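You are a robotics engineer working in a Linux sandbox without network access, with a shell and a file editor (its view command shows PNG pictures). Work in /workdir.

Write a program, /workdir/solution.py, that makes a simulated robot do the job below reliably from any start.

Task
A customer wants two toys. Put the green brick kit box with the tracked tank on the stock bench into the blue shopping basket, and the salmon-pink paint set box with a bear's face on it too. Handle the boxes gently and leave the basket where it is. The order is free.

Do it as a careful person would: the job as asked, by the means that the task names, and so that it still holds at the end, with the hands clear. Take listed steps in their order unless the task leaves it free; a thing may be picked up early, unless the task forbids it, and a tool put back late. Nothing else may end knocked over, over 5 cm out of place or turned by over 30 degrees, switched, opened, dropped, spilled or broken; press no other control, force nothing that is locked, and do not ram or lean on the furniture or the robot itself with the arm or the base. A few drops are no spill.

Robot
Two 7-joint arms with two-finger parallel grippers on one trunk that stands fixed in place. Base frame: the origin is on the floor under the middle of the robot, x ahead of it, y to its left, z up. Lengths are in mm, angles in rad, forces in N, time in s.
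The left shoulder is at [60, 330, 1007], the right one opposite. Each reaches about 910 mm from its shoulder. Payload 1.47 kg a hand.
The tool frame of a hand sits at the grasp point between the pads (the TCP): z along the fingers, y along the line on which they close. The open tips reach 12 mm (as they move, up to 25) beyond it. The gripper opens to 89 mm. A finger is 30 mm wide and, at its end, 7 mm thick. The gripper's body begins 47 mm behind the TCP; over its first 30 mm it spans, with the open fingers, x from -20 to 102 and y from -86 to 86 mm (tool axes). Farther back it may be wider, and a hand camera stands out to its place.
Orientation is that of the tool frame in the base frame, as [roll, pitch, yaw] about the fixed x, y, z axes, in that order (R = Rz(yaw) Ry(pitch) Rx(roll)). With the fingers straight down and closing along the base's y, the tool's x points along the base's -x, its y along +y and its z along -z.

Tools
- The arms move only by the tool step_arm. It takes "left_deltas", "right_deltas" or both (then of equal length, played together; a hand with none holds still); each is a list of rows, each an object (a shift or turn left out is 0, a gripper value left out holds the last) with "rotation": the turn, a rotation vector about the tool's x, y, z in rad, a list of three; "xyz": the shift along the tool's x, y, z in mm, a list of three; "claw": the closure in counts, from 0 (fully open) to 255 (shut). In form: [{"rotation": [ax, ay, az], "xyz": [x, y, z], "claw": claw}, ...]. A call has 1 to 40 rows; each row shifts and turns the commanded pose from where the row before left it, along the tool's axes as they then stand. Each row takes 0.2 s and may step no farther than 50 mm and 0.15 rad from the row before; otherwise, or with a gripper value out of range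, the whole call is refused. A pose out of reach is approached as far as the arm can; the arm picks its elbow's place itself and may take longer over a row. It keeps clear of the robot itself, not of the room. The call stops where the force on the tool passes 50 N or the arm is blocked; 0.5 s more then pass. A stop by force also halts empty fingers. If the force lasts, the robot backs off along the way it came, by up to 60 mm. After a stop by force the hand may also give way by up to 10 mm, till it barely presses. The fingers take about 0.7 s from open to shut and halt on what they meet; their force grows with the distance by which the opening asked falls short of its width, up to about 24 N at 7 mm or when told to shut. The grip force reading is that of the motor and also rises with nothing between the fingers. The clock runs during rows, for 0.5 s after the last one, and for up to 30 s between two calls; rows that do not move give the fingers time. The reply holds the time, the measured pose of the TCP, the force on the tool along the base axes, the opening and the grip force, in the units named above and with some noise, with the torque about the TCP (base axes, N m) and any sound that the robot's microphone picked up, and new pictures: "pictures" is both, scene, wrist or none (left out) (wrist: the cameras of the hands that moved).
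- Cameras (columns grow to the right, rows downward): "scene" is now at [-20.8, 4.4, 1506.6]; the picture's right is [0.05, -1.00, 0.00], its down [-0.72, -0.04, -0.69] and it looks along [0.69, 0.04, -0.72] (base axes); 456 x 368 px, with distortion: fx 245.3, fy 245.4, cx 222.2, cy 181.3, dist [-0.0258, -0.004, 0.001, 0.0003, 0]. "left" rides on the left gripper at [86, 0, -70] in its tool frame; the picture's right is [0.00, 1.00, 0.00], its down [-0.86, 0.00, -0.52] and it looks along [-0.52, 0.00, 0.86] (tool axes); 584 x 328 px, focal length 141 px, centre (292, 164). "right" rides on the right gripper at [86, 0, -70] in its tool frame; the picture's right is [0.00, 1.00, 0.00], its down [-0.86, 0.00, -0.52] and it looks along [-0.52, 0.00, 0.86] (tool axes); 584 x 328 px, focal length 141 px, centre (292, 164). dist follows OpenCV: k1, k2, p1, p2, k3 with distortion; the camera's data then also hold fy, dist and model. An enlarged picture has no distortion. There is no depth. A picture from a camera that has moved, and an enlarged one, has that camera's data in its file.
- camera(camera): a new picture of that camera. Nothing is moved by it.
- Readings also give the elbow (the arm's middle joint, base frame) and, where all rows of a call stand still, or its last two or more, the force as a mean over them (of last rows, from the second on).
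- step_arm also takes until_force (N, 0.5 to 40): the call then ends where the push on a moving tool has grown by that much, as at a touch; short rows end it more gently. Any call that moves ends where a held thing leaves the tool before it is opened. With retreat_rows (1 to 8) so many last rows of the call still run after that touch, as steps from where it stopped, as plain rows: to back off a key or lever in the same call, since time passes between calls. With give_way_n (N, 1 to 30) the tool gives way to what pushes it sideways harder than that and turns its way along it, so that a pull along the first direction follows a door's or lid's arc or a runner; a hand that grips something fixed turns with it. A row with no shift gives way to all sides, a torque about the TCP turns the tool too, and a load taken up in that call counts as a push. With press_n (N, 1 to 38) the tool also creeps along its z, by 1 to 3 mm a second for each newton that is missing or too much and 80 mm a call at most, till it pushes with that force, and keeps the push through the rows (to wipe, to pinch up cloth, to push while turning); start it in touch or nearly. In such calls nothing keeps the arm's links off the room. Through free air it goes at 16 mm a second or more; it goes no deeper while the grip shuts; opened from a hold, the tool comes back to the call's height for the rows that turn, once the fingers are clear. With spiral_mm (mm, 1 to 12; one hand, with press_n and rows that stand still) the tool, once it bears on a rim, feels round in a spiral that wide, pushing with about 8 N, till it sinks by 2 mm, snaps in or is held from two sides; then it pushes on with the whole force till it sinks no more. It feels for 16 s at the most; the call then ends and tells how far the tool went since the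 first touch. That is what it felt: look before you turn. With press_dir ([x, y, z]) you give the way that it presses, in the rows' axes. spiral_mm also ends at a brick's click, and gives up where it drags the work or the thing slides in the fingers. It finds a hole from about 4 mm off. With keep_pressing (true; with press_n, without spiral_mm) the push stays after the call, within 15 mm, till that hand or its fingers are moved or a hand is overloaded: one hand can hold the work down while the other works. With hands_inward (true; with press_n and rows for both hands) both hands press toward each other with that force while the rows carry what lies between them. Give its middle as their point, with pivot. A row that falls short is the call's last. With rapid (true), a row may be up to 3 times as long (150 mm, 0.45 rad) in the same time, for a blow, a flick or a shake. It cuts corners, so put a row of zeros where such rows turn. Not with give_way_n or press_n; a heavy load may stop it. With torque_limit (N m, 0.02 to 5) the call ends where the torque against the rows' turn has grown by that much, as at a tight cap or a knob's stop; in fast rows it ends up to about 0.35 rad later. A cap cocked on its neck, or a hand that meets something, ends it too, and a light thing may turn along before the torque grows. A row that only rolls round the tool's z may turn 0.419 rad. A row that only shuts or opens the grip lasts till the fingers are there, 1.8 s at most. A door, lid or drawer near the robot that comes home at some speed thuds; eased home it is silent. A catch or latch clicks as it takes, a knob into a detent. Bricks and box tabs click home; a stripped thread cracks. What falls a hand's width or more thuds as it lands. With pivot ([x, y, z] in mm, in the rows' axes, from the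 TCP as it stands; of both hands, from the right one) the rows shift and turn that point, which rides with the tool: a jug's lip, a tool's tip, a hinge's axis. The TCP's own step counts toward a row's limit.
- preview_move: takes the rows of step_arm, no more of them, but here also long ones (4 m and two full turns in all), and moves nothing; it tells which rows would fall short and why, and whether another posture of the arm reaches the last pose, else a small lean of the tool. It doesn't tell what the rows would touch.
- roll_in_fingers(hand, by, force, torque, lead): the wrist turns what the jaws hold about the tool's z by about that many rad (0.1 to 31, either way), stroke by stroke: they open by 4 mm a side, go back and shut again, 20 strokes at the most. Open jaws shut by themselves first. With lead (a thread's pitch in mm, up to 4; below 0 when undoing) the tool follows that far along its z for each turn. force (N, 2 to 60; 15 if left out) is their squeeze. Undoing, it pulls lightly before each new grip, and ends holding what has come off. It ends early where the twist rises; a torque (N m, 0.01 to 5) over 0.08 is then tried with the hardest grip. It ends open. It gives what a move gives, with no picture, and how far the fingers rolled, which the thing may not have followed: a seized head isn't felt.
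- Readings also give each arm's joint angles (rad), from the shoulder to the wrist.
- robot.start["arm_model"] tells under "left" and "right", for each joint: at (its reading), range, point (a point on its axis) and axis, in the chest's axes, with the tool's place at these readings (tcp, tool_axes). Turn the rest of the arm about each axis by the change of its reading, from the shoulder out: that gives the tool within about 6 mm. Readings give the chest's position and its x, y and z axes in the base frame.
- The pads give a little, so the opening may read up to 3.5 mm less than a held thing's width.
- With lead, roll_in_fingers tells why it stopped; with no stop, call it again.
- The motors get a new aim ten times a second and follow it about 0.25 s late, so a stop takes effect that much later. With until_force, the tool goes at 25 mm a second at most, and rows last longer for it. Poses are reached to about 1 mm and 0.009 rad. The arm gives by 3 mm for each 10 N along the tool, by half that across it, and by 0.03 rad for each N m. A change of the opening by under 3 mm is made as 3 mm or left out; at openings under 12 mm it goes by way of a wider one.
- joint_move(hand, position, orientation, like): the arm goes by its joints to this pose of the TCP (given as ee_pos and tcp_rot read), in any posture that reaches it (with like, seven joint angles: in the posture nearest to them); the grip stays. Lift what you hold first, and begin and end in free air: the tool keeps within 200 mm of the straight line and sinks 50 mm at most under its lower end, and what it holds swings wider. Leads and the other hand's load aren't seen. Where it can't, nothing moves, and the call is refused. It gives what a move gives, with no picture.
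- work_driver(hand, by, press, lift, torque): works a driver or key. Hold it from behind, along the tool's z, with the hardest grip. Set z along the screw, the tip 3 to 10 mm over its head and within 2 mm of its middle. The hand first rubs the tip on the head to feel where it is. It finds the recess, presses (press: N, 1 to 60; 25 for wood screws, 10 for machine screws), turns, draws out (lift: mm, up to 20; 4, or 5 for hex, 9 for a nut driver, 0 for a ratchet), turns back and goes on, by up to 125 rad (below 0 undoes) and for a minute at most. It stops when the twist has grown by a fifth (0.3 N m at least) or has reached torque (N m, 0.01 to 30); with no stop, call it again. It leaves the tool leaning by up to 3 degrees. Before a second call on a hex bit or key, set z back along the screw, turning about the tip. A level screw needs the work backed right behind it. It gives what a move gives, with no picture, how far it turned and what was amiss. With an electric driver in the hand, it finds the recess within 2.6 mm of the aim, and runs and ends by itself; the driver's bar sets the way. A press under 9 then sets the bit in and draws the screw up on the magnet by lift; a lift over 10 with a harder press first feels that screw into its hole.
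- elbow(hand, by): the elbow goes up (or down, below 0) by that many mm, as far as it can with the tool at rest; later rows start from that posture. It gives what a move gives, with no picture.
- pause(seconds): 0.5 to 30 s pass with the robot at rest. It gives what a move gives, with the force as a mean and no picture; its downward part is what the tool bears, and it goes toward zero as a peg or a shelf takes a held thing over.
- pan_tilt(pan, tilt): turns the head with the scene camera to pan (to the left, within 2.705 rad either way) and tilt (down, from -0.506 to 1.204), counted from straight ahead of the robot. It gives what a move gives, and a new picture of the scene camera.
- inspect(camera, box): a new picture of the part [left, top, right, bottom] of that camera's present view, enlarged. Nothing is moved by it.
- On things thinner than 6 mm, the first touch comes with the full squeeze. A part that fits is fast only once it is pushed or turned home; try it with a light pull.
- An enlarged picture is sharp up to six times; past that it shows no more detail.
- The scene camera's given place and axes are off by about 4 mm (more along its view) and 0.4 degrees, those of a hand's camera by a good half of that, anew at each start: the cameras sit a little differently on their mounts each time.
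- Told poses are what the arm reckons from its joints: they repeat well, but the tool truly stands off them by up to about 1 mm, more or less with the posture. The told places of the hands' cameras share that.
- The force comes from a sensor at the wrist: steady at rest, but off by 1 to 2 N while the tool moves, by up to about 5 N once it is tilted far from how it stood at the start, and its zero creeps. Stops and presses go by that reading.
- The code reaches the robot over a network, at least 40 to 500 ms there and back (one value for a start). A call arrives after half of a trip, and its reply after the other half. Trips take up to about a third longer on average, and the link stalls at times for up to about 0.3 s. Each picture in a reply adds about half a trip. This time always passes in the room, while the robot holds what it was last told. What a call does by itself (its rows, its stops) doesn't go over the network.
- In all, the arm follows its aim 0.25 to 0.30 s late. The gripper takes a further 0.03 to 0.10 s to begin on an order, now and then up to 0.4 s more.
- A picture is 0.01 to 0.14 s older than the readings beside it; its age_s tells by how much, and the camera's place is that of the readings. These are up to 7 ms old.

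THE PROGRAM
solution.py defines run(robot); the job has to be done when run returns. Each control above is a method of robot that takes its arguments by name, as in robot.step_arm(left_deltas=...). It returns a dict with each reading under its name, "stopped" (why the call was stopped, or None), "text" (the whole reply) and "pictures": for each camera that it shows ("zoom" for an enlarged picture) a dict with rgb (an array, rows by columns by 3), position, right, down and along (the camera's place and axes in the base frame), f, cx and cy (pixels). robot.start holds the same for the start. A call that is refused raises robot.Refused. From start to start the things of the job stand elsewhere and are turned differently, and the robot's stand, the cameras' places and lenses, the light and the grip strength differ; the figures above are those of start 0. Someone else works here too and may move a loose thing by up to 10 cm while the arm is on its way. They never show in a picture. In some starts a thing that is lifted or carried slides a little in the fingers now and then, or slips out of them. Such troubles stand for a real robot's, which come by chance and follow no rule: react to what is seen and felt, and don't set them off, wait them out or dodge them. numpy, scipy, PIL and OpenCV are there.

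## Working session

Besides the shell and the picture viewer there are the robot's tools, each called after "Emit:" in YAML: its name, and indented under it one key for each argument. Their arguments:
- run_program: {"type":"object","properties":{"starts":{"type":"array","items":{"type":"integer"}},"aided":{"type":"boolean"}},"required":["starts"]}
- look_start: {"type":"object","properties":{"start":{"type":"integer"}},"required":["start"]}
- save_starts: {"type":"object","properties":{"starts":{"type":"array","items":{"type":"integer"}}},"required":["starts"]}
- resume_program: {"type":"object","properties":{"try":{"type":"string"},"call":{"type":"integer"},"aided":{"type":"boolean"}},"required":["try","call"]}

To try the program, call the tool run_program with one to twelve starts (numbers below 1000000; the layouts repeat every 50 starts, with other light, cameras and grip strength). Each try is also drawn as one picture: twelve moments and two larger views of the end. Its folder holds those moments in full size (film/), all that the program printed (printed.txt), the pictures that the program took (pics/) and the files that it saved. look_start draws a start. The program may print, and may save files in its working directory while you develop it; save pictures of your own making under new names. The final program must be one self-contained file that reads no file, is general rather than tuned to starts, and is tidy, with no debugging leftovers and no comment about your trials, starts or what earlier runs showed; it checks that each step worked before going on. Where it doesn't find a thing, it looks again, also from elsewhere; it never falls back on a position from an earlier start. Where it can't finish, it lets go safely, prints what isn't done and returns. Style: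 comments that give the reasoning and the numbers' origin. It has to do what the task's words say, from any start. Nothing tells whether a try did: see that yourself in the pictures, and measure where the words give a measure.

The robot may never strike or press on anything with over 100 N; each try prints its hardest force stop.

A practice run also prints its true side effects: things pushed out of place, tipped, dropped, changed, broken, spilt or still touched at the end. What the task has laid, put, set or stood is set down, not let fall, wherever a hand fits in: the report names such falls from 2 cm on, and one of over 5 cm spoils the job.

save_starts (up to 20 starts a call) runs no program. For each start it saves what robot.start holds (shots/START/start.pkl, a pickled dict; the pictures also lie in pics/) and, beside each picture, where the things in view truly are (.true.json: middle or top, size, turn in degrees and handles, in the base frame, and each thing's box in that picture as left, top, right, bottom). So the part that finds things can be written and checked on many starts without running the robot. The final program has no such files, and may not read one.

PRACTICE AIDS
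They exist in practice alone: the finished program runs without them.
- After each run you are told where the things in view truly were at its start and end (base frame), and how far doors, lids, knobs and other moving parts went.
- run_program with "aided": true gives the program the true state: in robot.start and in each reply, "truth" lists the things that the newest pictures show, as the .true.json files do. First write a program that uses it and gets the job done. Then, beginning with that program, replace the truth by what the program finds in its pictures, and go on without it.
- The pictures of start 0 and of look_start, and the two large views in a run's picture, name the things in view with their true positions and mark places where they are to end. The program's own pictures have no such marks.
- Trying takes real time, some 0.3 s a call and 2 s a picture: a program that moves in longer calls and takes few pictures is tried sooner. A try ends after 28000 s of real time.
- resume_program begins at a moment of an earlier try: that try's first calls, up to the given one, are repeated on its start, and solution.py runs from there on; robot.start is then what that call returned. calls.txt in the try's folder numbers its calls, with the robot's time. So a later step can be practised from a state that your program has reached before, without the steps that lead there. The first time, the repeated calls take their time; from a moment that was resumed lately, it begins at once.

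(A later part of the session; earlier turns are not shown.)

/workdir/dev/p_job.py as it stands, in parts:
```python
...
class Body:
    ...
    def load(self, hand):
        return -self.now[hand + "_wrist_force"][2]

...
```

```bash
cd /workdir; cat dev/p_see.py
```

```text
# ---------------------------------------------------------------------------
# Seeing
#
# There is no depth, but the sizes are known. Each pixel is a ray with a colour,
# and a thing's pose is the one in which its model covers the rays of its own
# colour and none that show the bench behind it.
# ---------------------------------------------------------------------------
WORK_AREA = np.array([[260., -680.], [1060., 580.]])     # opposite corners of the bench top in reach
WOOD = np.array([.28, -.52])        # log(R/G) and log(B/G) of the bench, without a colour cast
GRIPPER_ROW = 272                   # a hand camera sees the gripper's body from this row down
IN_SIGHT = .35                      # agreement: a box in view gives .5 to 1, the bench below 0
HANDLE_Z, HANDLE_HALF, HANDLE_CORNER = BENCH_Z + 222., np.array([219.5, 149.5]), 30.


def ramp(x, zero, one):
    return np.clip((x - zero) / (one - zero), 0, 1)


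def within(points, area, margin=0.):
    return ((points[..., :2] > area[0] - margin) & (points[..., :2] < area[1] + margin)).all(-1)


class View:
    """A picture as a bundle of rays, each with the share of each colour that it sees.

    Colours are told by their ratios, which shade doesn't change, and relative to the
    bench's wood as this camera sees it, which takes out the cast.
    """

    def __init__(self, picture, wood=None):
        rgb = cv2.GaussianBlur(picture["rgb"].astype(np.float32), (0, 0), .6)
        rows, columns = np.indices(rgb.shape[:2]) + .5
        fx, fy = picture["f"], picture.get("fy", picture["f"])
        lens = np.array([[fx, 0, picture["cx"]], [0, fy, picture["cy"]], [0, 0, 1]])
        flat = cv2.undistortPoints(np.dstack([columns, rows]).reshape(-1, 1, 2), lens, picture.get("dist"))
        self.picture, self.origin = picture, np.asarray(picture["position"], float)
        self.rays = unit(flat[:, 0] @ [picture["right"], picture["down"]] + picture["along"])

        log, bright, strongest = np.log(rgb + 4), rgb.mean(-1), rgb.max(-1)
        ratios = log[..., [0, 2]] - log[..., [1]]
        self.wood = wood or self.measure_wood(ratios.reshape(-1, 2), bright.ravel())
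        red, blue = np.moveaxis(ratios - self.wood[0] + WOOD, -1, 0)
        # In glare the red channel clips first; on salmon and on wood its ratio then lacks about .15.
        red = red + .15 * ramp(rgb[..., 0], 245, 253) * ramp(red, .04, .12)
        # Measured (red, blue): green top (-.6, -.55), salmon top (.45, -.28), handles (.1, -1.1),
        # basket (.1, 1.3), white (.04, -.1), floor (-.02, -.25). The ramps lie between these.
        lit = ramp(strongest, 20, 35)
        salmon = ramp(red + blue, -.1, .04) * ramp(red, .18, .28) * ramp(blue, -.02, -.12) * ramp(strongest, 50, 80)
        green = ramp(red, -.08, -.22) * ramp(blue, -.08, -.22) * lit
        pale = ramp(red, .18, .12) * ramp(np.abs(blue + .14), .24, .16) * (1 - green)
        white = pale * ramp(bright / self.wood[1], .85, 1.1)
        colours = {
            "green": green,
            # Wood seen through the basket's mesh blurs to specks of salmon.
            "salmon": cv2.morphologyEx(salmon, cv2.MORPH_OPEN, np.ones((3, 3))),
            "yellow": ramp(red + blue, -.38, -.58) * ramp(np.abs(red - .1), .2, .12) * ramp(bright, 50, 90),
            "blue": ramp(blue, .1, .4) * ramp(red, -.3, -.15),
            "wood": ramp(np.hypot(red - WOOD[0], (blue - WOOD[1]) / 1.3), .17, .09) * lit,
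            "white": white,
            "floor": pale * ramp(bright / self.wood[1], .8, .65) * ramp(strongest, 35, 55),
            "dark": ramp(strongest, 55, 35),
        }
        # The robot's own parts tell nothing: its gripper, and what is white in front of the bench.
        on_hand = "dist" not in picture
        short = self.at_height(BENCH_Z)[:, 0].reshape(rows.shape) < WORK_AREA[0, 0]
        hidden = on_hand & (rows > GRIPPER_ROW) | short & (white > .1)
        self.colours = {name: np.where(hidden, name == "dark", share).ravel() for name, share in colours.items()}

    def measure_wood(self, ratios, bright):
        """The ratios and the brightness that prevail on the bench top."""
        on_bench = within(self.at_height(BENCH_Z), WORK_AREA, -60.) & (bright > 70)
        wood = WOOD, 130.
        for radius in (.28, .15, .08):
            alike = on_bench & (np.linalg.norm(ratios - wood[0], axis=-1) < radius)
            if alike.sum() > 1000:
                wood = np.median(ratios[alike], 0), np.median(bright[alike])
        return wood

    def at_height(self, z, chosen=slice(None)):
        """Where the rays come down to z; far away for those that don't."""
        rays = self.rays[chosen]
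        return self.origin + rays * ((z - self.origin[2]) / np.minimum(rays[:, 2], -1e-3))[:, None]

    def covered_by(self, box, margin=0.):
        grown = box.pose.shifted(-margin * box.pose.R[:, 2])
        return np.isfinite(meeting(box.size + 2 * margin, grown[None], self.origin, self.rays)[0][0])


def some(chosen, count):
    """The indices of up to count of the chosen."""
    return np.random.default_rng(0).permutation(np.flatnonzero(chosen))[:count]


def scattered(middle, spread, count):
    return middle + np.random.default_rng(0).uniform(-1, 1, (count, len(spread))) * spread


def best_of(score, guesses, margin):
    """The parameters with the highest score, and that score, bred from the best of the guesses."""
    guesses = guesses[np.argsort(-score(guesses))[:40]]
    bounds = np.stack([guesses.min(0) - margin, guesses.max(0) + margin], 1)
    found = differential_evolution(lambda x: -score(x.T), bounds, strategy="randtobest1bin", init=guesses, seed=0,
                                   maxiter=10 * len(bounds), tol=0, recombination=.9, polish=False,
                                   vectorized=True, updating="deferred")
    return found.x, -found.fun


def meeting(size, poses, origin, rays):
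    """For each pose of a box and each ray: how far along it the box begins, and whether with its top."""
    start = np.float32(np.einsum("ni,nik->kn", origin - poses.p, poses.R) - (UP * size / 2)[:, None])
    pace = 1 / (np.float32(poses.R.transpose(2, 0, 1)) @ np.float32(rays.T) + 1e-9)
    middle, half = pace * -start[..., None], np.abs(pace) * np.float32(size / 2)[:, None, None]
    planes = middle - half
    enter, leave = planes.max(0), (middle + half).min(0)
    return np.where(leave > np.maximum(enter, 0), enter, np.inf), enter == planes[2]


def basket_depth(basket, origin, rays):
    """How far along each ray the basket's wall or floor is; 0 for rays that miss it."""
    depths = (np.linspace(RIM_Z, FLOOR_Z, 29) - origin[2]) / np.minimum(rays[:, 2:], -1e-3)
    beyond = basket.beyond_wall(origin + rays[:, None] * depths[..., None])
    met = (np.abs(beyond - 5) < 18) | (np.sign(beyond) != np.sign(beyond[:, :1]))
    met[:, -1] |= beyond[:, -1] < 0
    return np.where(met.any(1), depths[np.arange(len(rays)), met.argmax(1)], 0)


class Evidence:
    """What some rays of a view say for and against a toy's box covering them, in pixels."""

    def __init__(self, view, toy, basket, chosen, count=3000):
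        taken = some(chosen, count)
        seen = {name: share[taken] for name, share in view.colours.items()}
        self.origin, self.rays = view.origin, view.rays[taken]
        self.pixels = chosen.sum() / max(len(taken), 1)
        # Labels and glare are white and the fingers dark. The sides bear pictures in all
        # colours (the tank is partly yellow), while the top is plain.
        own = seen[toy.colour]
        behind = seen["wood"] + seen["blue"] + seen["yellow"] * (toy is not BRICK_KIT)
        rest = np.clip(1 - own - behind - seen["white"] - seen["dark"], 0, 1)
        self.on_side = own + .4 * seen["white"] + .2 * rest - behind - .5 * seen["floor"]
        self.on_top = self.on_side - .9 * rest
        # The basket speaks against a box only where the box would be in front of it.
        self.depth = np.full(len(taken), 1e4)
        of_basket = seen["blue"] + seen["yellow"] > .3
        self.depth[of_basket] = basket_depth(basket, self.origin, self.rays[of_basket])

    def score(self, size, poses):
        scores = []
        for k in range(0, len(poses.p), 50):
            depth, top = meeting(size, poses[k:k + 50], self.origin, self.rays)
            scores.append(np.where(depth < self.depth, np.where(top, self.on_top, self.on_side), 0).sum(1))
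        return np.concatenate(scores) * self.pixels


class Edges:
    """What a hand camera's view says for a box's edges: a step of colour across them, and none along them."""

    ENDS = np.array([(k, k | bit) for k in range(8) for bit in (1, 2, 4) if not k & bit])     # of box_points

    def __init__(self, view):
        picture, self.origin = view.picture, view.origin
        self.axes = np.array([picture["right"], picture["down"], picture["along"]]).T
        self.focal, self.centre = picture["f"], np.array([picture["cx"], picture["cy"]])
        log = cv2.GaussianBlur(np.log(picture["rgb"][:GRIPPER_ROW] + 15.), (0, 0), 1.2)
        self.slopes = np.pad(np.stack(np.gradient(log, axis=(1, 0)), -1), [(1, 1), (1, 1), (0, 0), (0, 0)])

    def score(self, size, poses):
        """For each pose, the length in pixels over which the edges that face the camera are borne out."""
        corners = (poses.place(box_points(size)) - self.origin) @ self.axes
        pixels = self.centre + self.focal * corners[..., :2] / np.maximum(corners[..., 2:], 1)
        first, last = pixels[:, self.ENDS[:, 0]], pixels[:, self.ENDS[:, 1]]
        columns, rows = np.moveaxis(np.linspace(first, last, 18, axis=2)[:, :, 1:-1] + 1, -1, 0).astype(int)
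        slopes = self.slopes[rows.clip(0, len(self.slopes) - 1), columns.clip(0, self.slopes.shape[1] - 1)]
        way = unit(last - first + 1e-9)[:, :, None, None]
        along, across = (np.linalg.norm((slopes * axis).sum(-1), axis=-1) for axis in (way, way[..., ::-1] * [1, -1]))
        middles = box_points(size)[self.ENDS].mean(1)
        facing = ((poses.inverse().place(self.origin[None]) - middles) * (middles - UP * size / 2) > 0).any(-1)
        # A slope of 5 % a pixel is a clear edge; print and clutter slope every way.
        clear = np.tanh(np.maximum(across - 4 * along, 0) / .05).mean(-1)
        return (clear * facing * np.linalg.norm(last - first, axis=-1)).sum(1)


def plausibility(evidence, size, poses, basket):
    """The evidence for each pose of a box, less 40 pixels for each mm that it would cut into the basket's wall."""
    points = poses.place(box_points(size, (4, 2, 3)))
    beyond = np.where(points[..., 2] < RIM_Z, basket.beyond_wall(points), 0)
    cut = np.minimum(beyond.max(-1), -beyond.min(-1))
    return sum(e.score(size, poses) for e in evidence) - 40 * np.maximum(cut - 8, 0)


def agreement(views, box, basket):
    """How well the views show the box: the share of its own colour and its labels, less that of wood."""
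    own, white, wood, count = 0, 0, 0, 0
    for view in views:
        seen = {name: share[view.covered_by(box)] for name, share in view.colours.items()}
        own, white, wood = own + seen[box.toy.colour].sum(), white + seen["white"].sum(), wood + seen["wood"].sum()
        count += np.clip(1 - seen["dark"] - seen["blue"], 0, 1).sum()
    # White alone proves nothing, but the label on a box's back is up to three times its coloured border.
    return (own + min(white, 3 * own) - wood) / max(count, 300)


def on_bench(size, xy, R):
    """Poses of a box that is turned by R and lies on the bench with its middle over xy."""
    return resting(size, xy[..., :2] - R[..., :2, 2] * size[2] / 2, BENCH_Z, R)


def refit_box(views, box, basket, shift, swing, roll=0.):
    """The box at its best place, yaw and sideways roll near the given ones, and its score."""
    evidence = [Evidence(view, box.toy, basket, view.covered_by(box, shift + 20)) for view in views]

    def poses(x):
        R = yawed(x[:, 2]) @ box.pose.R @ turn(x[:, 3:] * [1, 0, 0])
        return on_bench(box.size, box.middle[:2] + x[:, :2], R)

    spread = np.array([shift, shift, swing, roll])
    x, score = best_of(lambda x: plausibility(evidence, box.size, poses(x), basket),
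                       scattered(0, spread, 800 if roll else 400), spread / 2)
    return replace(box, pose=poses(x[None])[0]), score


def refit_fallen(views, box, basket):
    """A fallen box at its best pose near the given one; it may slope any way, or rest wholly on other things."""
    evidence = [Evidence(view, box.toy, basket, view.covered_by(box, 45.)) for view in views]
    edges = [Edges(view) for view in views]

    def poses(x):
        lift = np.maximum(x[:, 2:3], 0) * UP
        return on_bench(box.size, box.middle[:2] + x[:, :2], turn(x[:, 3:]) @ box.pose.R).shifted(lift)

    def score(x):
        # Colours alone are drawn up to 40 mm onto the packs beside it; so an edge counts as a band 10 pixels wide.
        tried = poses(x)
        return plausibility(evidence, box.size, tried, basket) + 10 * sum(e.score(box.size, tried) for e in edges)

    spread = np.array([20, 20, 20, .2, .2, .1])
    x, _ = best_of(score, scattered(0, spread, 1500), spread / 2)
    return replace(box, pose=poses(x[None])[0])


def best_attitude(views, toy, place, basket):
    """The toy's box near a place: upright, on end, flat or leaning, whichever fits best."""
    size, fits = np.array(toy.size), []
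    # An unlikely attitude has to fit clearly better; a free roll too, as it gains up to 6 % by chance.
    for size, R, roll, weight in ((size, np.eye(3), 0., 1.), (size[::-1], np.eye(3), 0., .93), (size, FLAT, 0., .93),
                                  (size, np.eye(3), 1.4, .86), (size[::-1], np.eye(3), 1.4, .86)):
        rough, _ = refit_box(views, Box(toy, size, on_bench(size, place, R)), basket, 110., np.pi / 2, roll)
        fit, score = refit_box(views, rough, basket, 25., .2, roll / 7)
        fits.append((weight * score, fit))
    return max(fits, key=lambda fit: fit[0])[1]


def find_box(views, toy, basket):
    """The toy's box, anywhere on the bench or in the basket; None if the views don't show it."""
    size, rng = np.array(toy.size), np.random.default_rng(0)
    places, evidence = [], []
    for view in views:
        over_bench = within(view.at_height(BENCH_Z + 100), WORK_AREA, 100.)
        own = some(over_bench & (view.colours[toy.colour] > .5), 600)
        places.append(view.at_height(BENCH_Z + rng.uniform(40, 200, len(own)), own))
        evidence.append(Evidence(view, toy, basket, over_bench, 6000))
    places = np.concatenate(places)
    places = places[within(places, WORK_AREA)]
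    yaws = yawed(rng.uniform(0, np.pi, len(places)))
    found = []
    if len(places):
        poses = (on_bench(size, places, R) for R in (yaws, yaws @ FLAT))
        scores = np.max([sum(e.score(size, pose) for e in evidence) for pose in poses], 0)
    # Goods on the shelves have these colours too, so the best few places are tried.
    while len(places) and len(found) < 6:
        best = places[scores.argmax()]
        box = best_attitude(views, toy, best, basket)
        found.append((agreement(views, box, basket) * within(box.middle, WORK_AREA), box))
        if found[-1][0] > .5:
            break
        far = np.linalg.norm((places - best)[:, :2], axis=1) > 170
        places, scores = places[far], scores[far]
    return max(found + [(IN_SIGHT, None)], key=lambda fit: fit[0])[1]


def refit_held(view, box, tool, basket):
    """The box in the hand, where it can only slide and turn in the plane of the pads."""
    evidence = Evidence(view, box.toy, basket, view.covered_by(box, 25.), 4000)
    grip = box.pose.local(tool.p)

    def poses(x):
        R = turn(x[:, 3:] @ [[0, 1, 0], [0, 0, 1]])
        return box.pose @ Pose(grip + x[:, :3] - R @ grip, R)

    def score(x):
        # The brick kit's ends are out of the picture, so of equal fits the least slide is taken.
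        share = evidence.score(box.size, poses(x)) / evidence.pixels / len(evidence.rays)
        return share - .006 * np.abs(x / [30, 30, 60, .6, .3]).sum(1)

    # The shift and the turn across the pads only take up the error of the camera's mount.
    spread = np.array([8, 3, 25, .3, .02])
    x, _ = best_of(score, scattered([0, 0, -15, 0, 0], spread, 600), spread)
    return replace(box, pose=poses(x[None] * [1, 0, 1, 1, 0])[0])


def handle_points(view):
    """The yellow that a view shows at the handles' height, one point to each 4 mm square."""
    points = view.at_height(HANDLE_Z, view.colours["yellow"] > .5)[:, :2]
    return 4 * np.unique(np.round(points[within(points, WORK_AREA, 200.)] / 4), axis=0)


def fit_handles(points, guess, shift, swing):
    """The basket near a guess whose folded handles pass through most of the points, and how many."""
    middle, spread = np.append(guess.p[:2], guess.yaw), np.array([shift, shift, swing])
    points = points[some(np.linalg.norm(points - middle[:2], axis=1) < 420, 2000)]

    def score(x):
        local = (points - x[:, None, :2]) @ yawed(x[:, 2])[:, :2, :2]
        return (1 / (1 + (beyond_outline(local, HANDLE_HALF, HANDLE_CORNER) / 12) ** 2)).sum(1)

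    (x, y, yaw), count = best_of(score, scattered(middle, spread, 600), spread / 4)
    return Basket(upright(x, y, FLOOR_Z, yaw)), count


def find_basket(view):
    """The basket, anywhere on the bench; None if the view doesn't show it."""
    # Taken at this height, the mean of the blue is within 100 of the basket's middle.
    blue = view.at_height(BENCH_Z + 80, view.colours["blue"] > .9)
    blue = blue[within(blue, WORK_AREA)]
    if len(blue) < 500:
        return None
    points = handle_points(view)
    rough, _ = max((fit_handles(points, upright(*blue.mean(0), yaw), 130., .35)
                    for yaw in np.radians(np.arange(0, 180, 30))), key=lambda fit: fit[1])
    basket, count = fit_handles(points, rough.pose, 25., .08)
    return basket if count > 60 else None       # seen whole, the handles give 160 and more


def bench_around(view, box):
    """How far ahead the bench's front edge is, and what lies on it near a box, a point to each 10 mm square."""
    points, wood = view.at_height(BENCH_Z), view.colours["wood"]
    near = within(points, box.middle[1] * np.array([0, 1]) + [[100., -400.], [1000., 400.]])
    near &= ~view.covered_by(box, 15.)
    # The edge has wood in the 30 mm behind it and none in the 30 mm before it.
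    counts, places = np.histogram(points[near, 0], np.arange(100., 520.), weights=wood[near])
    edge = places[30 + np.correlate(counts, np.repeat([-2., 1.], 30)).argmax()]
    things = near & (wood + view.colours["dark"] < .1) & (points[:, 0] > edge + 15)
    return edge, 10 * np.unique(np.round(points[things] / 10), axis=0)
```

```bash
cd /workdir; cat dev/p_plan.py; python3 - <<'E'
import pickle
import glob
s=pickle.load(open(sorted(glob.glob('shots/*/start.pkl'))[0],'rb'))
import numpy as np
np.set_printoptions(precision=3,suppress=True)
print(s['arm_model']['left'])
E
```

```text
# ---------------------------------------------------------------------------
# Planning
#
# A box is gripped across its thickness from above and stays upright. It rises
# in a column over its place, crosses above the rim and sinks in a column in
# the basket. With the fingers straight down an arm reaches only 690 mm, so far
# places need a tilted hand, a grip nearer the box's end, or a box that leans
# toward the robot. Each of these has a cost, as has a narrow gap; the cheapest
# plan is taken.
# ---------------------------------------------------------------------------
PICK_GAP = 24.        # the fingers come down this much wider than the box ...
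RELEASE_GAP = 12.     # ... and open by this much in the basket, where room is short
STATIONS = np.linspace(0, 1, 6)     # where a column is checked, from its foot to its top

# Shapes of a column: the box's sideways lean at the foot, and its lean and its shift toward the shoulder
# (below 0: away from it) at the top. The boxes tip at 14 degrees, so from 6 they settle back upright.
SHAPES = np.array([(*np.radians([foot, top]), 0) for foot in (0, 3, 6) for top in (0, 10, 20, 30) if top >= foot]
                  + [(0, 0, shift) for shift in (-150, -80, 50, 100, 150)])


def hand_spheres(opening):
    """Spheres (x, y, z, radius in the tool frame) that cover the hand, from pictures of it."""
    side = opening / 2
    half = [(x, side + 6, z, 8) for x in (-9, 9) for z in (-10, 13)]                # finger
    half += [(0, side + 11, -27, 12), (0, side + 25, -44, 12), (0, side / 2 + 54, -62, 12)]  # linkage
    half += [(0, 28, -72, 27), (0, 18, -125, 37)]                                   # body
    middle = [(-42, 0, -103, 25), (90, 0, -86, 25), (0, 0, -190, 45), (0, 0, -250, 55)]  # block, camera, wrist
    return np.array(half + [(x, -y, z, r) for x, y, z, r in half] + middle, float)


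def grips(box):
    """The ways to hold a box: for each tilt and place along it, the holds from deep to shallow."""
    length, _, height = box.size
    for tilt in np.radians([0, 15, 28, 38, 46, 53, 60]):
        for offset in length * np.array([0, .09, .18, .27]):
            # As deep as the hand allows, 5 mm short of its inner links (17 aside, 36 behind
            # the TCP) and of its block (58 aside, 85 behind) where that is over the box.
            deepest = 36 * np.cos(tilt) - 17 * np.sin(tilt) - 5
            if offset + 58 * np.cos(tilt) + 85 * np.sin(tilt) < length / 2 + 12:
                deepest = min(deepest, 85 * np.cos(tilt) - 58 * np.sin(tilt) - 5)
            yield [Pose(np.array([-offset, 0, height - depth]), pointing(0., tilt))
                   for depth in np.arange(deepest, -3, -10)]


def grip_cost(box, hold):
    """A shallow grip leaves little room for sliding, and the pads hold about 0.4 N m."""
    return ((31 - box.size[2] + hold.p[2]) / 16) ** 2 + (hold.p[0] * box.toy.weight / 150) ** 2


def backed_off(tool, by=75.):
    """The pose from which the fingers come onto a box: above it and back along the fingers."""
    up = np.cross(tool.R[..., 1], np.cross(UP, tool.R[..., 1]))    # upward in the plane of the box
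    return tool.shifted(by * unit(unit(up) - tool.R[..., 2]))


def column(size, spots, shapes, hand):
    """The poses of a box on its way up from upright spots; axes: spot, shape, station."""
    spots, (foot, top, shift), share = spots[:, None, None], shapes.T[..., None, None], STATIONS[:, None]
    home = unit((SHOULDER[hand] - spots.p) * [1, 1, 0])
    axis, along = np.cross(UP, home), spots.R[..., 0]
    roll_axis = along * np.sign((axis * along).sum(-1, keepdims=True))
    R = turn(roll_axis * foot * (1 - share) + axis * top * share) @ spots.R
    z = spots.p[..., 2]
    return resting(size, spots.p + home * shift * share, z + (CARRY_Z - z) * STATIONS, R)


def nearer_hand(place):
    return "left" if place[1] > 0 else "right"


def wrist_place(tool, hand):
    """Where the wrist joint is, with the arm bent toward it the short way."""
    fingers = tool.R[..., 2]
    behind = tool.p - WRIST_BACK * fingers
    home = SHOULDER[hand] - behind
    return behind + WRIST_ASIDE * unit(home - fingers * (home * fingers).sum(-1, keepdims=True))


def arm_span(tool, hand):
    return np.linalg.norm(wrist_place(tool, hand) - SHOULDER[hand], axis=-1)


def drawn_in(tool, hand):
    """The pose, moved level toward the shoulder until it is well in reach."""
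    while arm_span(tool, hand) > ARM_SPAN - 10 and np.hypot(*(tool.p - SHOULDER[hand])[:2]) > 300:
        tool = tool.shifted(5 * unit((SHOULDER[hand] - tool.p) * [1, 1, 0]))
    return tool


def forearm_points(tool, hand):
    """The wrist and two points toward the elbow, which stands up from the line to the shoulder."""
    wrist = wrist_place(tool, hand)
    rise = np.sqrt(np.maximum(649 ** 2 - arm_span(tool, hand) ** 2, 0)) / 2
    elbow = (wrist + SHOULDER[hand]) / 2 + .7 * rise[..., None] * UP
    return np.stack([wrist + share * (elbow - wrist) for share in (0, .3, .6)], -2)


def reach_cost(tool, hand):
    """Grows toward the stretched arm and toward the folded one (which spans 140)."""
    span = arm_span(tool, hand)
    cost = (np.maximum(span - 585, 0) / 35) ** 2 + (np.maximum(290 - span, 0) / 50) ** 2
    return np.where(span > ARM_SPAN, np.inf, cost)


def twist_cost(place, yaw, hand):
    """The last joint turns 175 degrees either way from the camera facing outward."""
    outward = place - SHOULDER[hand]
    twist = np.abs(wrap(yaw - np.arctan2(outward[..., 1], outward[..., 0])))
    return np.where(twist > 2.1, np.inf, .15 * twist ** 2)


def gap_cost(gap):
    """Places are known to about 4 mm; from 28 on a gap is no concern."""
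    return np.where(gap < 4, np.inf, (np.maximum(28 - gap, 0) / 9) ** 2)


def brink_cost(size, poses):
    """A box shouldn't hang so near the bench's front edge that, falling on its side, it would slide off."""
    fallen = poses.p[..., 0] - np.abs(poses.R[..., 0, 1]) * size[1:].sum() / 2
    return (np.maximum(WORK_AREA[0, 0] + 150 - fallen, 0) / 35) ** 2


def clearance(points, obstacles, radius=0.):
    return np.min([(thing.distance(points) - radius).min(-1) for thing in obstacles], 0)


def column_costs(box, spots, holds, hand, obstacles, picking):
    """The cost of each spot with each hold, and the shape of column that gives it."""
    poses = column(box.size, spots, SHAPES, hand)
    edges = box_points(box.size, (5, 2, 4))
    gap = clearance(poses.place(edges), obstacles).min(-1)
    if picking:
        # It may stand as close to its neighbour as it likes, as long as it comes no closer.
        gap = gap + np.maximum(12 - clearance(box.pose.place(edges), obstacles), 0)
    base = gap_cost(gap) + twist_cost(spots.p, spots.yaw, hand)[:, None]
    # Should a leaning box slip, it lands on its side, which over the bench is the worse.
    base += np.abs(SHAPES) @ ([1e4, 20, .004] if picking else [50, 6, .01])
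    base += brink_cost(box.size, poses[:, :, len(STATIONS) // 2]) if picking else 0
    spheres = hand_spheres(box.size[1] + (PICK_GAP if picking else RELEASE_GAP))
    costs = np.full((len(holds),) + base.shape, np.inf)
    open_ways = np.nonzero(np.isfinite(base))
    poses, base = poses[open_ways], base[open_ways]
    for cost, hold in zip(costs, holds):
        tool = poses @ hold
        total = base + reach_cost(tool, hand).max(-1)
        near = np.isfinite(total)
        foot = tool[near, 0]
        gap = clearance(forearm_points(foot, hand), obstacles, 55.)
        for pose in (foot, backed_off(foot, 35.)):
            gap = np.minimum(gap, clearance(pose.place(spheres[:, :3]), obstacles, spheres[:, 3]))
        total[near] += .5 * gap_cost(gap + 4)
        cost[open_ways] = total
    return costs.min(-1).T, costs.argmin(-1).T


def basket_spots(size, basket):
    """Upright poses of a box all over the basket's floor, at least 6 mm from its edge."""
    spots = []
    for yaw in np.radians(np.arange(0, 360, 7.5 if size[0] > 2 * FLOOR_HALF[1] else 15.)):
        room = FLOOR_HALF - 6 - np.abs(yawed(yaw)[:2, :2]) @ size[:2] / 2
        if room.min() > 0:
            x, y = (np.linspace(-r, r, 1 + 2 * min(int(r / 6) + 1, 6)) for r in room)
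            spots += [(a, b, yaw) for a in x for b in y]
    x, y, yaw = np.array(spots).T
    return basket.pose @ upright(x, y, 0., yaw)


def footprint_gaps(a, half_a, b, half_b):
    """The gap between each rectangle a and each rectangle b, along the best separating axis."""
    offsets = b.p[None, :, :2] - a.p[:, None, :2]
    between = b.yaw[None, :] - a.yaw[:, None]
    cos, sin = np.abs(np.cos(between)), np.abs(np.sin(between))
    gaps = []
    for axes, own, other in ((a.R[:, None], half_a, half_b), (b.R[None, :], half_b, half_a)):
        for k in (0, 1):
            gaps.append(np.abs((offsets * axes[..., :2, k]).sum(-1)) - own[k] - other[k] * cos - other[1 - k] * sin)
    return np.max(gaps, 0)


@dataclass
class Pick:
    hand: str
    hold: Pose          # the tool in the box's frame
    pose: Pose          # the box once gripped, its x toward the hand camera's side
    shape: int
    cost: float


@dataclass
class Place:
    pick: Pick
    pose: Pose          # the box where it is to stand
    shape: int
    cost: float         # with that of the pick


def gripped_pose(box, hold, yaw):
    """The box turned to yaw about the point where it is held."""
    flip = np.pi * (np.abs(wrap(yaw - box.pose.yaw)) > np.pi / 2)
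    point = (box.pose @ upright(0., 0., 0., flip) @ hold).p
    return Pose(point - yawed(yaw) @ hold.p, yawed(yaw))


def picks_of(box, hand, obstacles):
    """For each hold that can be taken, the cheapest way to take it."""
    # Open fingers fit over a box that is askew by up to 0.4 rad and turn it as they shut.
    # That brings a far box which stands across the arm into reach.
    askew = np.tile([0, -.2, .2, -.4, .4], 2)
    yaws = box.pose.yaw + askew + np.repeat([0, np.pi], 5)
    picks = []
    for holds in filter(None, grips(box)):
        poses = gripped_pose(box, holds[0], yaws)
        costs, shapes = column_costs(box, poses, holds, hand, obstacles, True)
        costs += 35 * np.abs(askew)[:, None] + [grip_cost(box, hold) for hold in holds]
        k, h = np.unravel_index(costs.argmin(), costs.shape)
        if np.isfinite(costs[k, h]):
            picks.append(Pick(hand, holds[h], poses[k], shapes[k, h], costs[k, h]))
    return picks


def clear_of(spots, size, other):
    """The spots that another box leaves, and what their nearness to it costs."""
    # On top of a box that has fallen over in the basket there is room too, but the floor is better.
    rises = np.arange(0., 100., 10.)
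    points = spots.place(box_points(size, (9, 3, 3)))[:, None] + rises[:, None, None] * UP
    costs = gap_cost(clearance(points, [other]) - 3) + 3 * rises
    free, lowest = np.isfinite(costs).any(1), np.isfinite(costs).argmax(1)
    return spots.shifted(rises[lowest, None] * UP)[free], costs[free, lowest[free]]


def places_of(box, picks, basket, others):
    """For each spot in the basket that one of these picks (of one hand) can serve, the cheapest way."""
    places, holds = [], [pick.hold for pick in picks]
    for spots in batches(basket_spots(box.size, basket)) if picks else []:
        spots, crowding = clear_of(spots, box.size, *others) if others else (spots, np.zeros(len(spots)))
        if len(spots):
            costs, shapes = column_costs(box, spots, holds, picks[0].hand, [basket] + others, False)
            costs += crowding[:, None] + [pick.cost for pick in picks]
            places += [Place(picks[k], spots[s], shapes[s, k], costs[s, k])
                       for s, k in enumerate(costs.argmin(1)) if np.isfinite(costs[s, k])]
    return places


def stacked(poses):
    return Pose(np.array([pose.p for pose in poses]), np.array([pose.R for pose in poses]))


def leaving_room(plans, box, next_plans, next_box):
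    """Each plan's cost together with that of the best plan that it leaves for the next box."""
    next_spots = stacked([plan.pose for plan in next_plans])
    fingers = Pose(stacked([plan.pose @ plan.pick.hold for plan in next_plans]).p, next_spots.R)
    finger_half = np.array([30., (next_box.size[1] + RELEASE_GAP) / 2 + 18])
    half, later = box.size[:2] / 2, []
    for spots in batches(stacked([plan.pose for plan in plans])):
        cost = (gap_cost(footprint_gaps(spots, half, next_spots, next_box.size[:2] / 2) - 3)
                + .5 * gap_cost(footprint_gaps(spots, half, fingers, finger_half) - 3))
        later.append((cost + [plan.cost for plan in next_plans]).min(1))
    return np.concatenate(later) + [plan.cost for plan in plans]


def plans_for(box, basket, others):
    """All ways to bring a box into the basket with the nearer hand or, failing that, the other."""
    for hand in (nearer_hand(box.middle), OTHER_HAND[nearer_hand(box.middle)]):
        plans = places_of(box, picks_of(box, hand, [basket] + others), basket, others)
        if plans:
            break
    return plans


def best_plan(box, basket, others):
    """The cheapest way for this box that leaves room for one that is still to come; None if there is none."""
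    plans = plans_for(box, basket, others)
    if not plans:
        return None
    costs = np.array([plan.cost for plan in plans])
    for other in others:
        later = [] if basket.holds(other) else plans_for(other, basket, [])
        if later:
            costs = np.minimum(leaving_room(plans, box, later, other), costs + 1000)
    return plans[costs.argmin()]
{'at': [0.73269, -0.31887, -0.00873, 1.4591, -0.00279, 2.00085, -2.41903], 'range': [[-3.05433, 3.05433], [-2.02458, 2.05949], [-3.05433, 3.05433], [-0.05236, 3.15905], [-3.05433, 3.05433], [-1.65806, 3.10669], [-3.05433, 3.05433]], 'point': [[60.0, 330.0, 0.0], [60.0, 330.0, 0.0], [-8.3, 391.4, 278.2], [29.1, 358.4, 294.7], [238.4, 174.0, 508.0], [238.4, 174.0, 508.0], [295.4, 123.7, 411.1]], 'axis': [[0.0, 0.0, -1.0], [0.6689, 0.7434, 0.0], [0.233, -0.2097, -0.9496], [0.6627, 0.7489, -0.0028], [-0.6814, 0.6013, -0.4173], [0.6618, 0.7497, -0.0001], [-0.0002, 0.0003, 1.0]], 'slides': [False, False, False, False, False, False, False], 'tcp': [295.4, 123.7, 261.3], 'tool_axes': [[-1.0, 0.0006, -0.0002], [0.0006, 1.0, -0.0003], [0.0002, -0.0003, -1.0]]}
```

```bash
cd /workdir; ls runs/072_start1029/ runs/072_start1029/film | head -40; ls shots | wc -l
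```

```text
runs/072_start1029/:
calls.txt
film
film.png
log2.pkl
pics
printed.txt
solution.py

runs/072_start1029/film:
00_0s.png
01_74s.png
02_164s.png
03_231s.png
04_374s.png
05_547s.png
06_780s.png
07_989s.png
08_1148s.png
09_1257s.png
10_1472s.png
11_1672s.png
20
```

View /workdir/runs/072_start1029/film.png

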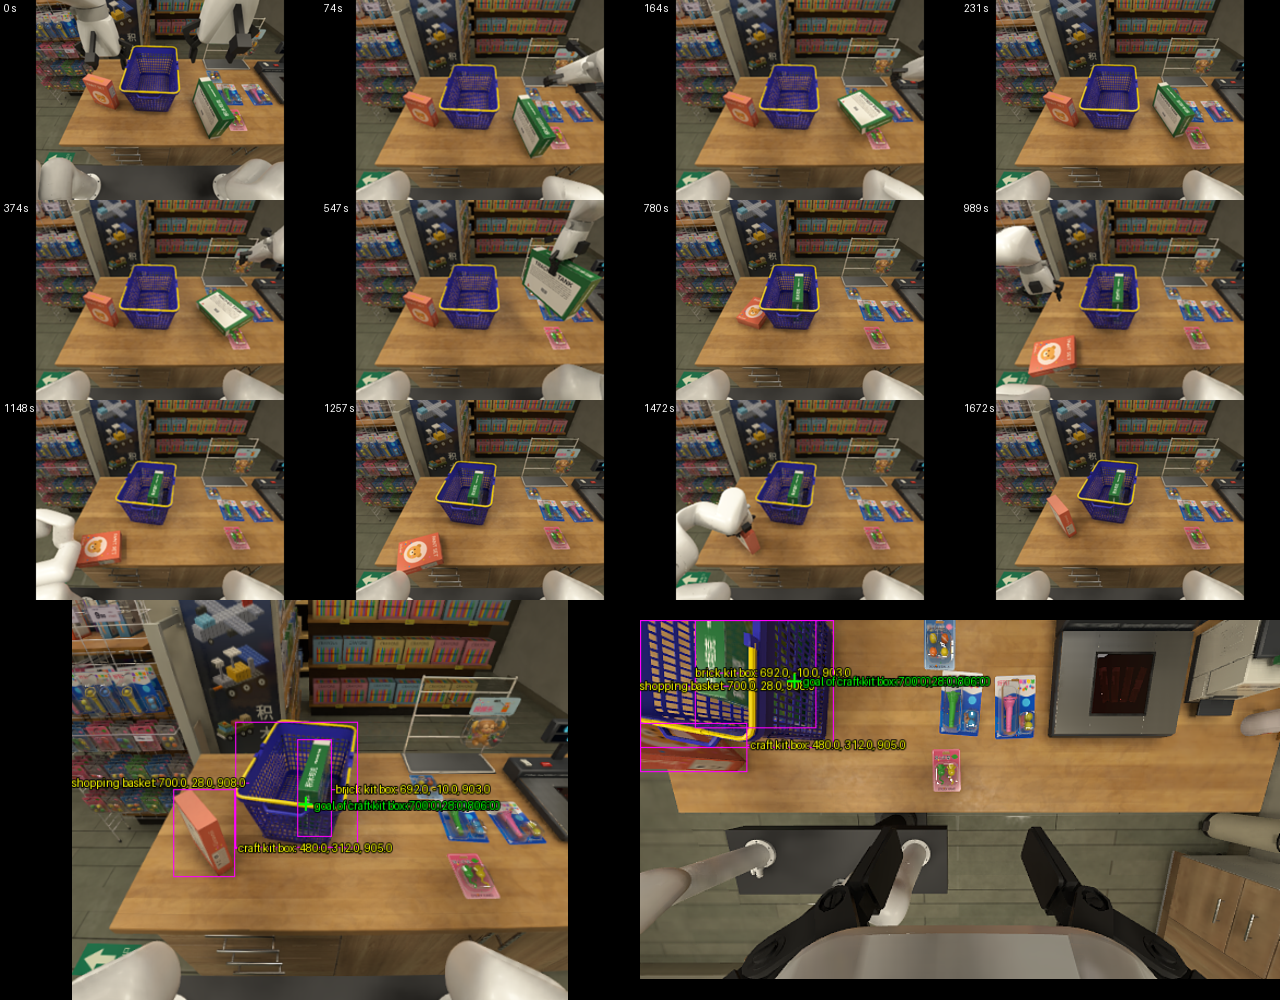

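```bash
cd /workdir; awk '/def advance/,/def next_toy/' /tmp/final_v9.py; awk '/def stand_up/,/def deliver/' /tmp/final_v9.py; grep -h "stopped in row" runs/072_start1024/printed.txt | head -3 | cut -c100-400
```

```text
    def advance(self, toy):
        if toy not in self.boxes:
            raise Impasse(f"the {toy.name if self.basket else 'basket'} isn't in sight")
        if not self.boxes[toy].stands:
            self.stand_up(toy)
        elif self.boxes[toy].size[2] != toy.size[2]:
            self.turn_upright(toy)
        else:
            self.deliver(toy)

    def next_toy(self):
    def stand_up(self, toy):
        """One step toward standing a fallen box up: a push toward the bench's edge, or raising it there."""
        box = self.boxes[toy]
        if abs(box.pose.R[2, 1]) < np.cos(.14):
            raise Impasse(f"the {toy.name} rests on something that a push would drag along")
        slab = as_slab(box)
        obstacles, edge, clutter = self.surroundings(box)
        raising = {hand: raising_costs(slab.size, slab.pose, hand, edge) for hand in SHOULDER}
        pushing = {hand: best_push(slab, hand, obstacles, edge, clutter) for hand in SHOULDER}
        hand = min(SHOULDER, key=lambda hand: min(raising[hand], pushing[hand][1]))
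        path, cost = pushing[hand]
        self.body.park(OTHER_HAND[hand])
        if raising[hand] < cost:
            box, path = swing_up(slab, hand, obstacles)
            self.swing(hand, box, [path])
        elif path is not None:
            self.push(hand, path)
        else:
            raise Impasse(f"the {toy.name} lies where it can't be stood up")

    def push(self, hand, path):
        body = self.body
        if not body.travel(hand, path[0]):
            raise Trouble("the hand didn't get over the fallen box")
        body.fingers(hand, PUSH_OPENING)
        if not body.move(hand, [path[2]], until_force=4):
            # The fingers reach 30 down the box's side, so they can also push from just above a flat thing.
            early = body.tool(hand).p[2] - path.p[2, 2]
            if early > 15:
                raise Impasse("the fingers don't get down behind the fallen box")
            path = path.shifted((early + 5) * UP)
            body.move(hand, [path[2]])
        slid = body.move(hand, list(path[3:-2]), until_force=8)      # a box slides at 2 N
        body.move(hand, [body.tool(hand).shifted(path.p[-1] - path.p[-3])], until_force=8)
        if not slid:
            raise Trouble("the fallen box doesn't slide")

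    def swing(self, hand, box, paths):
        """Grips a fallen box, takes it along the first of the paths that the arm can follow, and sets it down."""
        body = self.body
        for path in paths:
            aside = path[0].shifted(-65 * path.R[0, :, 2])
            above = drawn_in(aside.shifted(max(RIM_Z + 30 - aside.p[2], 0) * UP), hand)
            if body.travel(hand, above) and body.reaches(hand, [aside, *path]):
                break
            body.park(hand)
        else:
            raise Impasse("the hand doesn't reach the fallen box")
        if not body.move(hand, [aside, path[0]], until_force=4):
            raise Impasse("the fingers don't get round the fallen box")
        body.fingers(hand, 0.)
        # The stop allows for the box's weight and for the 5 N by which a tilted wrist's reading may be off.
        gently = {"step": 15., "swing": .06, "until_force": 15}
        raised = body.grips(hand, box) and body.move(hand, list(path[1:]), **gently)
        if raised:
            body.move(hand, [path[-1].shifted(-35 * UP)], until_force=6)
        elif body.grips(hand, box):
            behind = np.linalg.norm(path.place(PAD_CORNERS) - body.tool(hand).place(PAD_CORNERS), axis=(1, 2)).argmin()
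            body.move(hand, list(path[:max(behind, 1)][::-1]), **gently)
        body.fingers(hand, FULL_OPENING)
        if not raised:
            raise Trouble("the fallen box didn't come up")

    def deliver(self, toy):
-465, 1268] q7 -1.9 stopped in row 22 (right hand): the force on the tool changed by as much as was asked; the commanded pose now lies on the row's line, as far along as the tool got
542, 1117] q7 -0.8 stopped in row 21 (right hand): the force on the tool changed by as much as was asked; the commanded pose now lies on the row's line, as far along as the tool got
```

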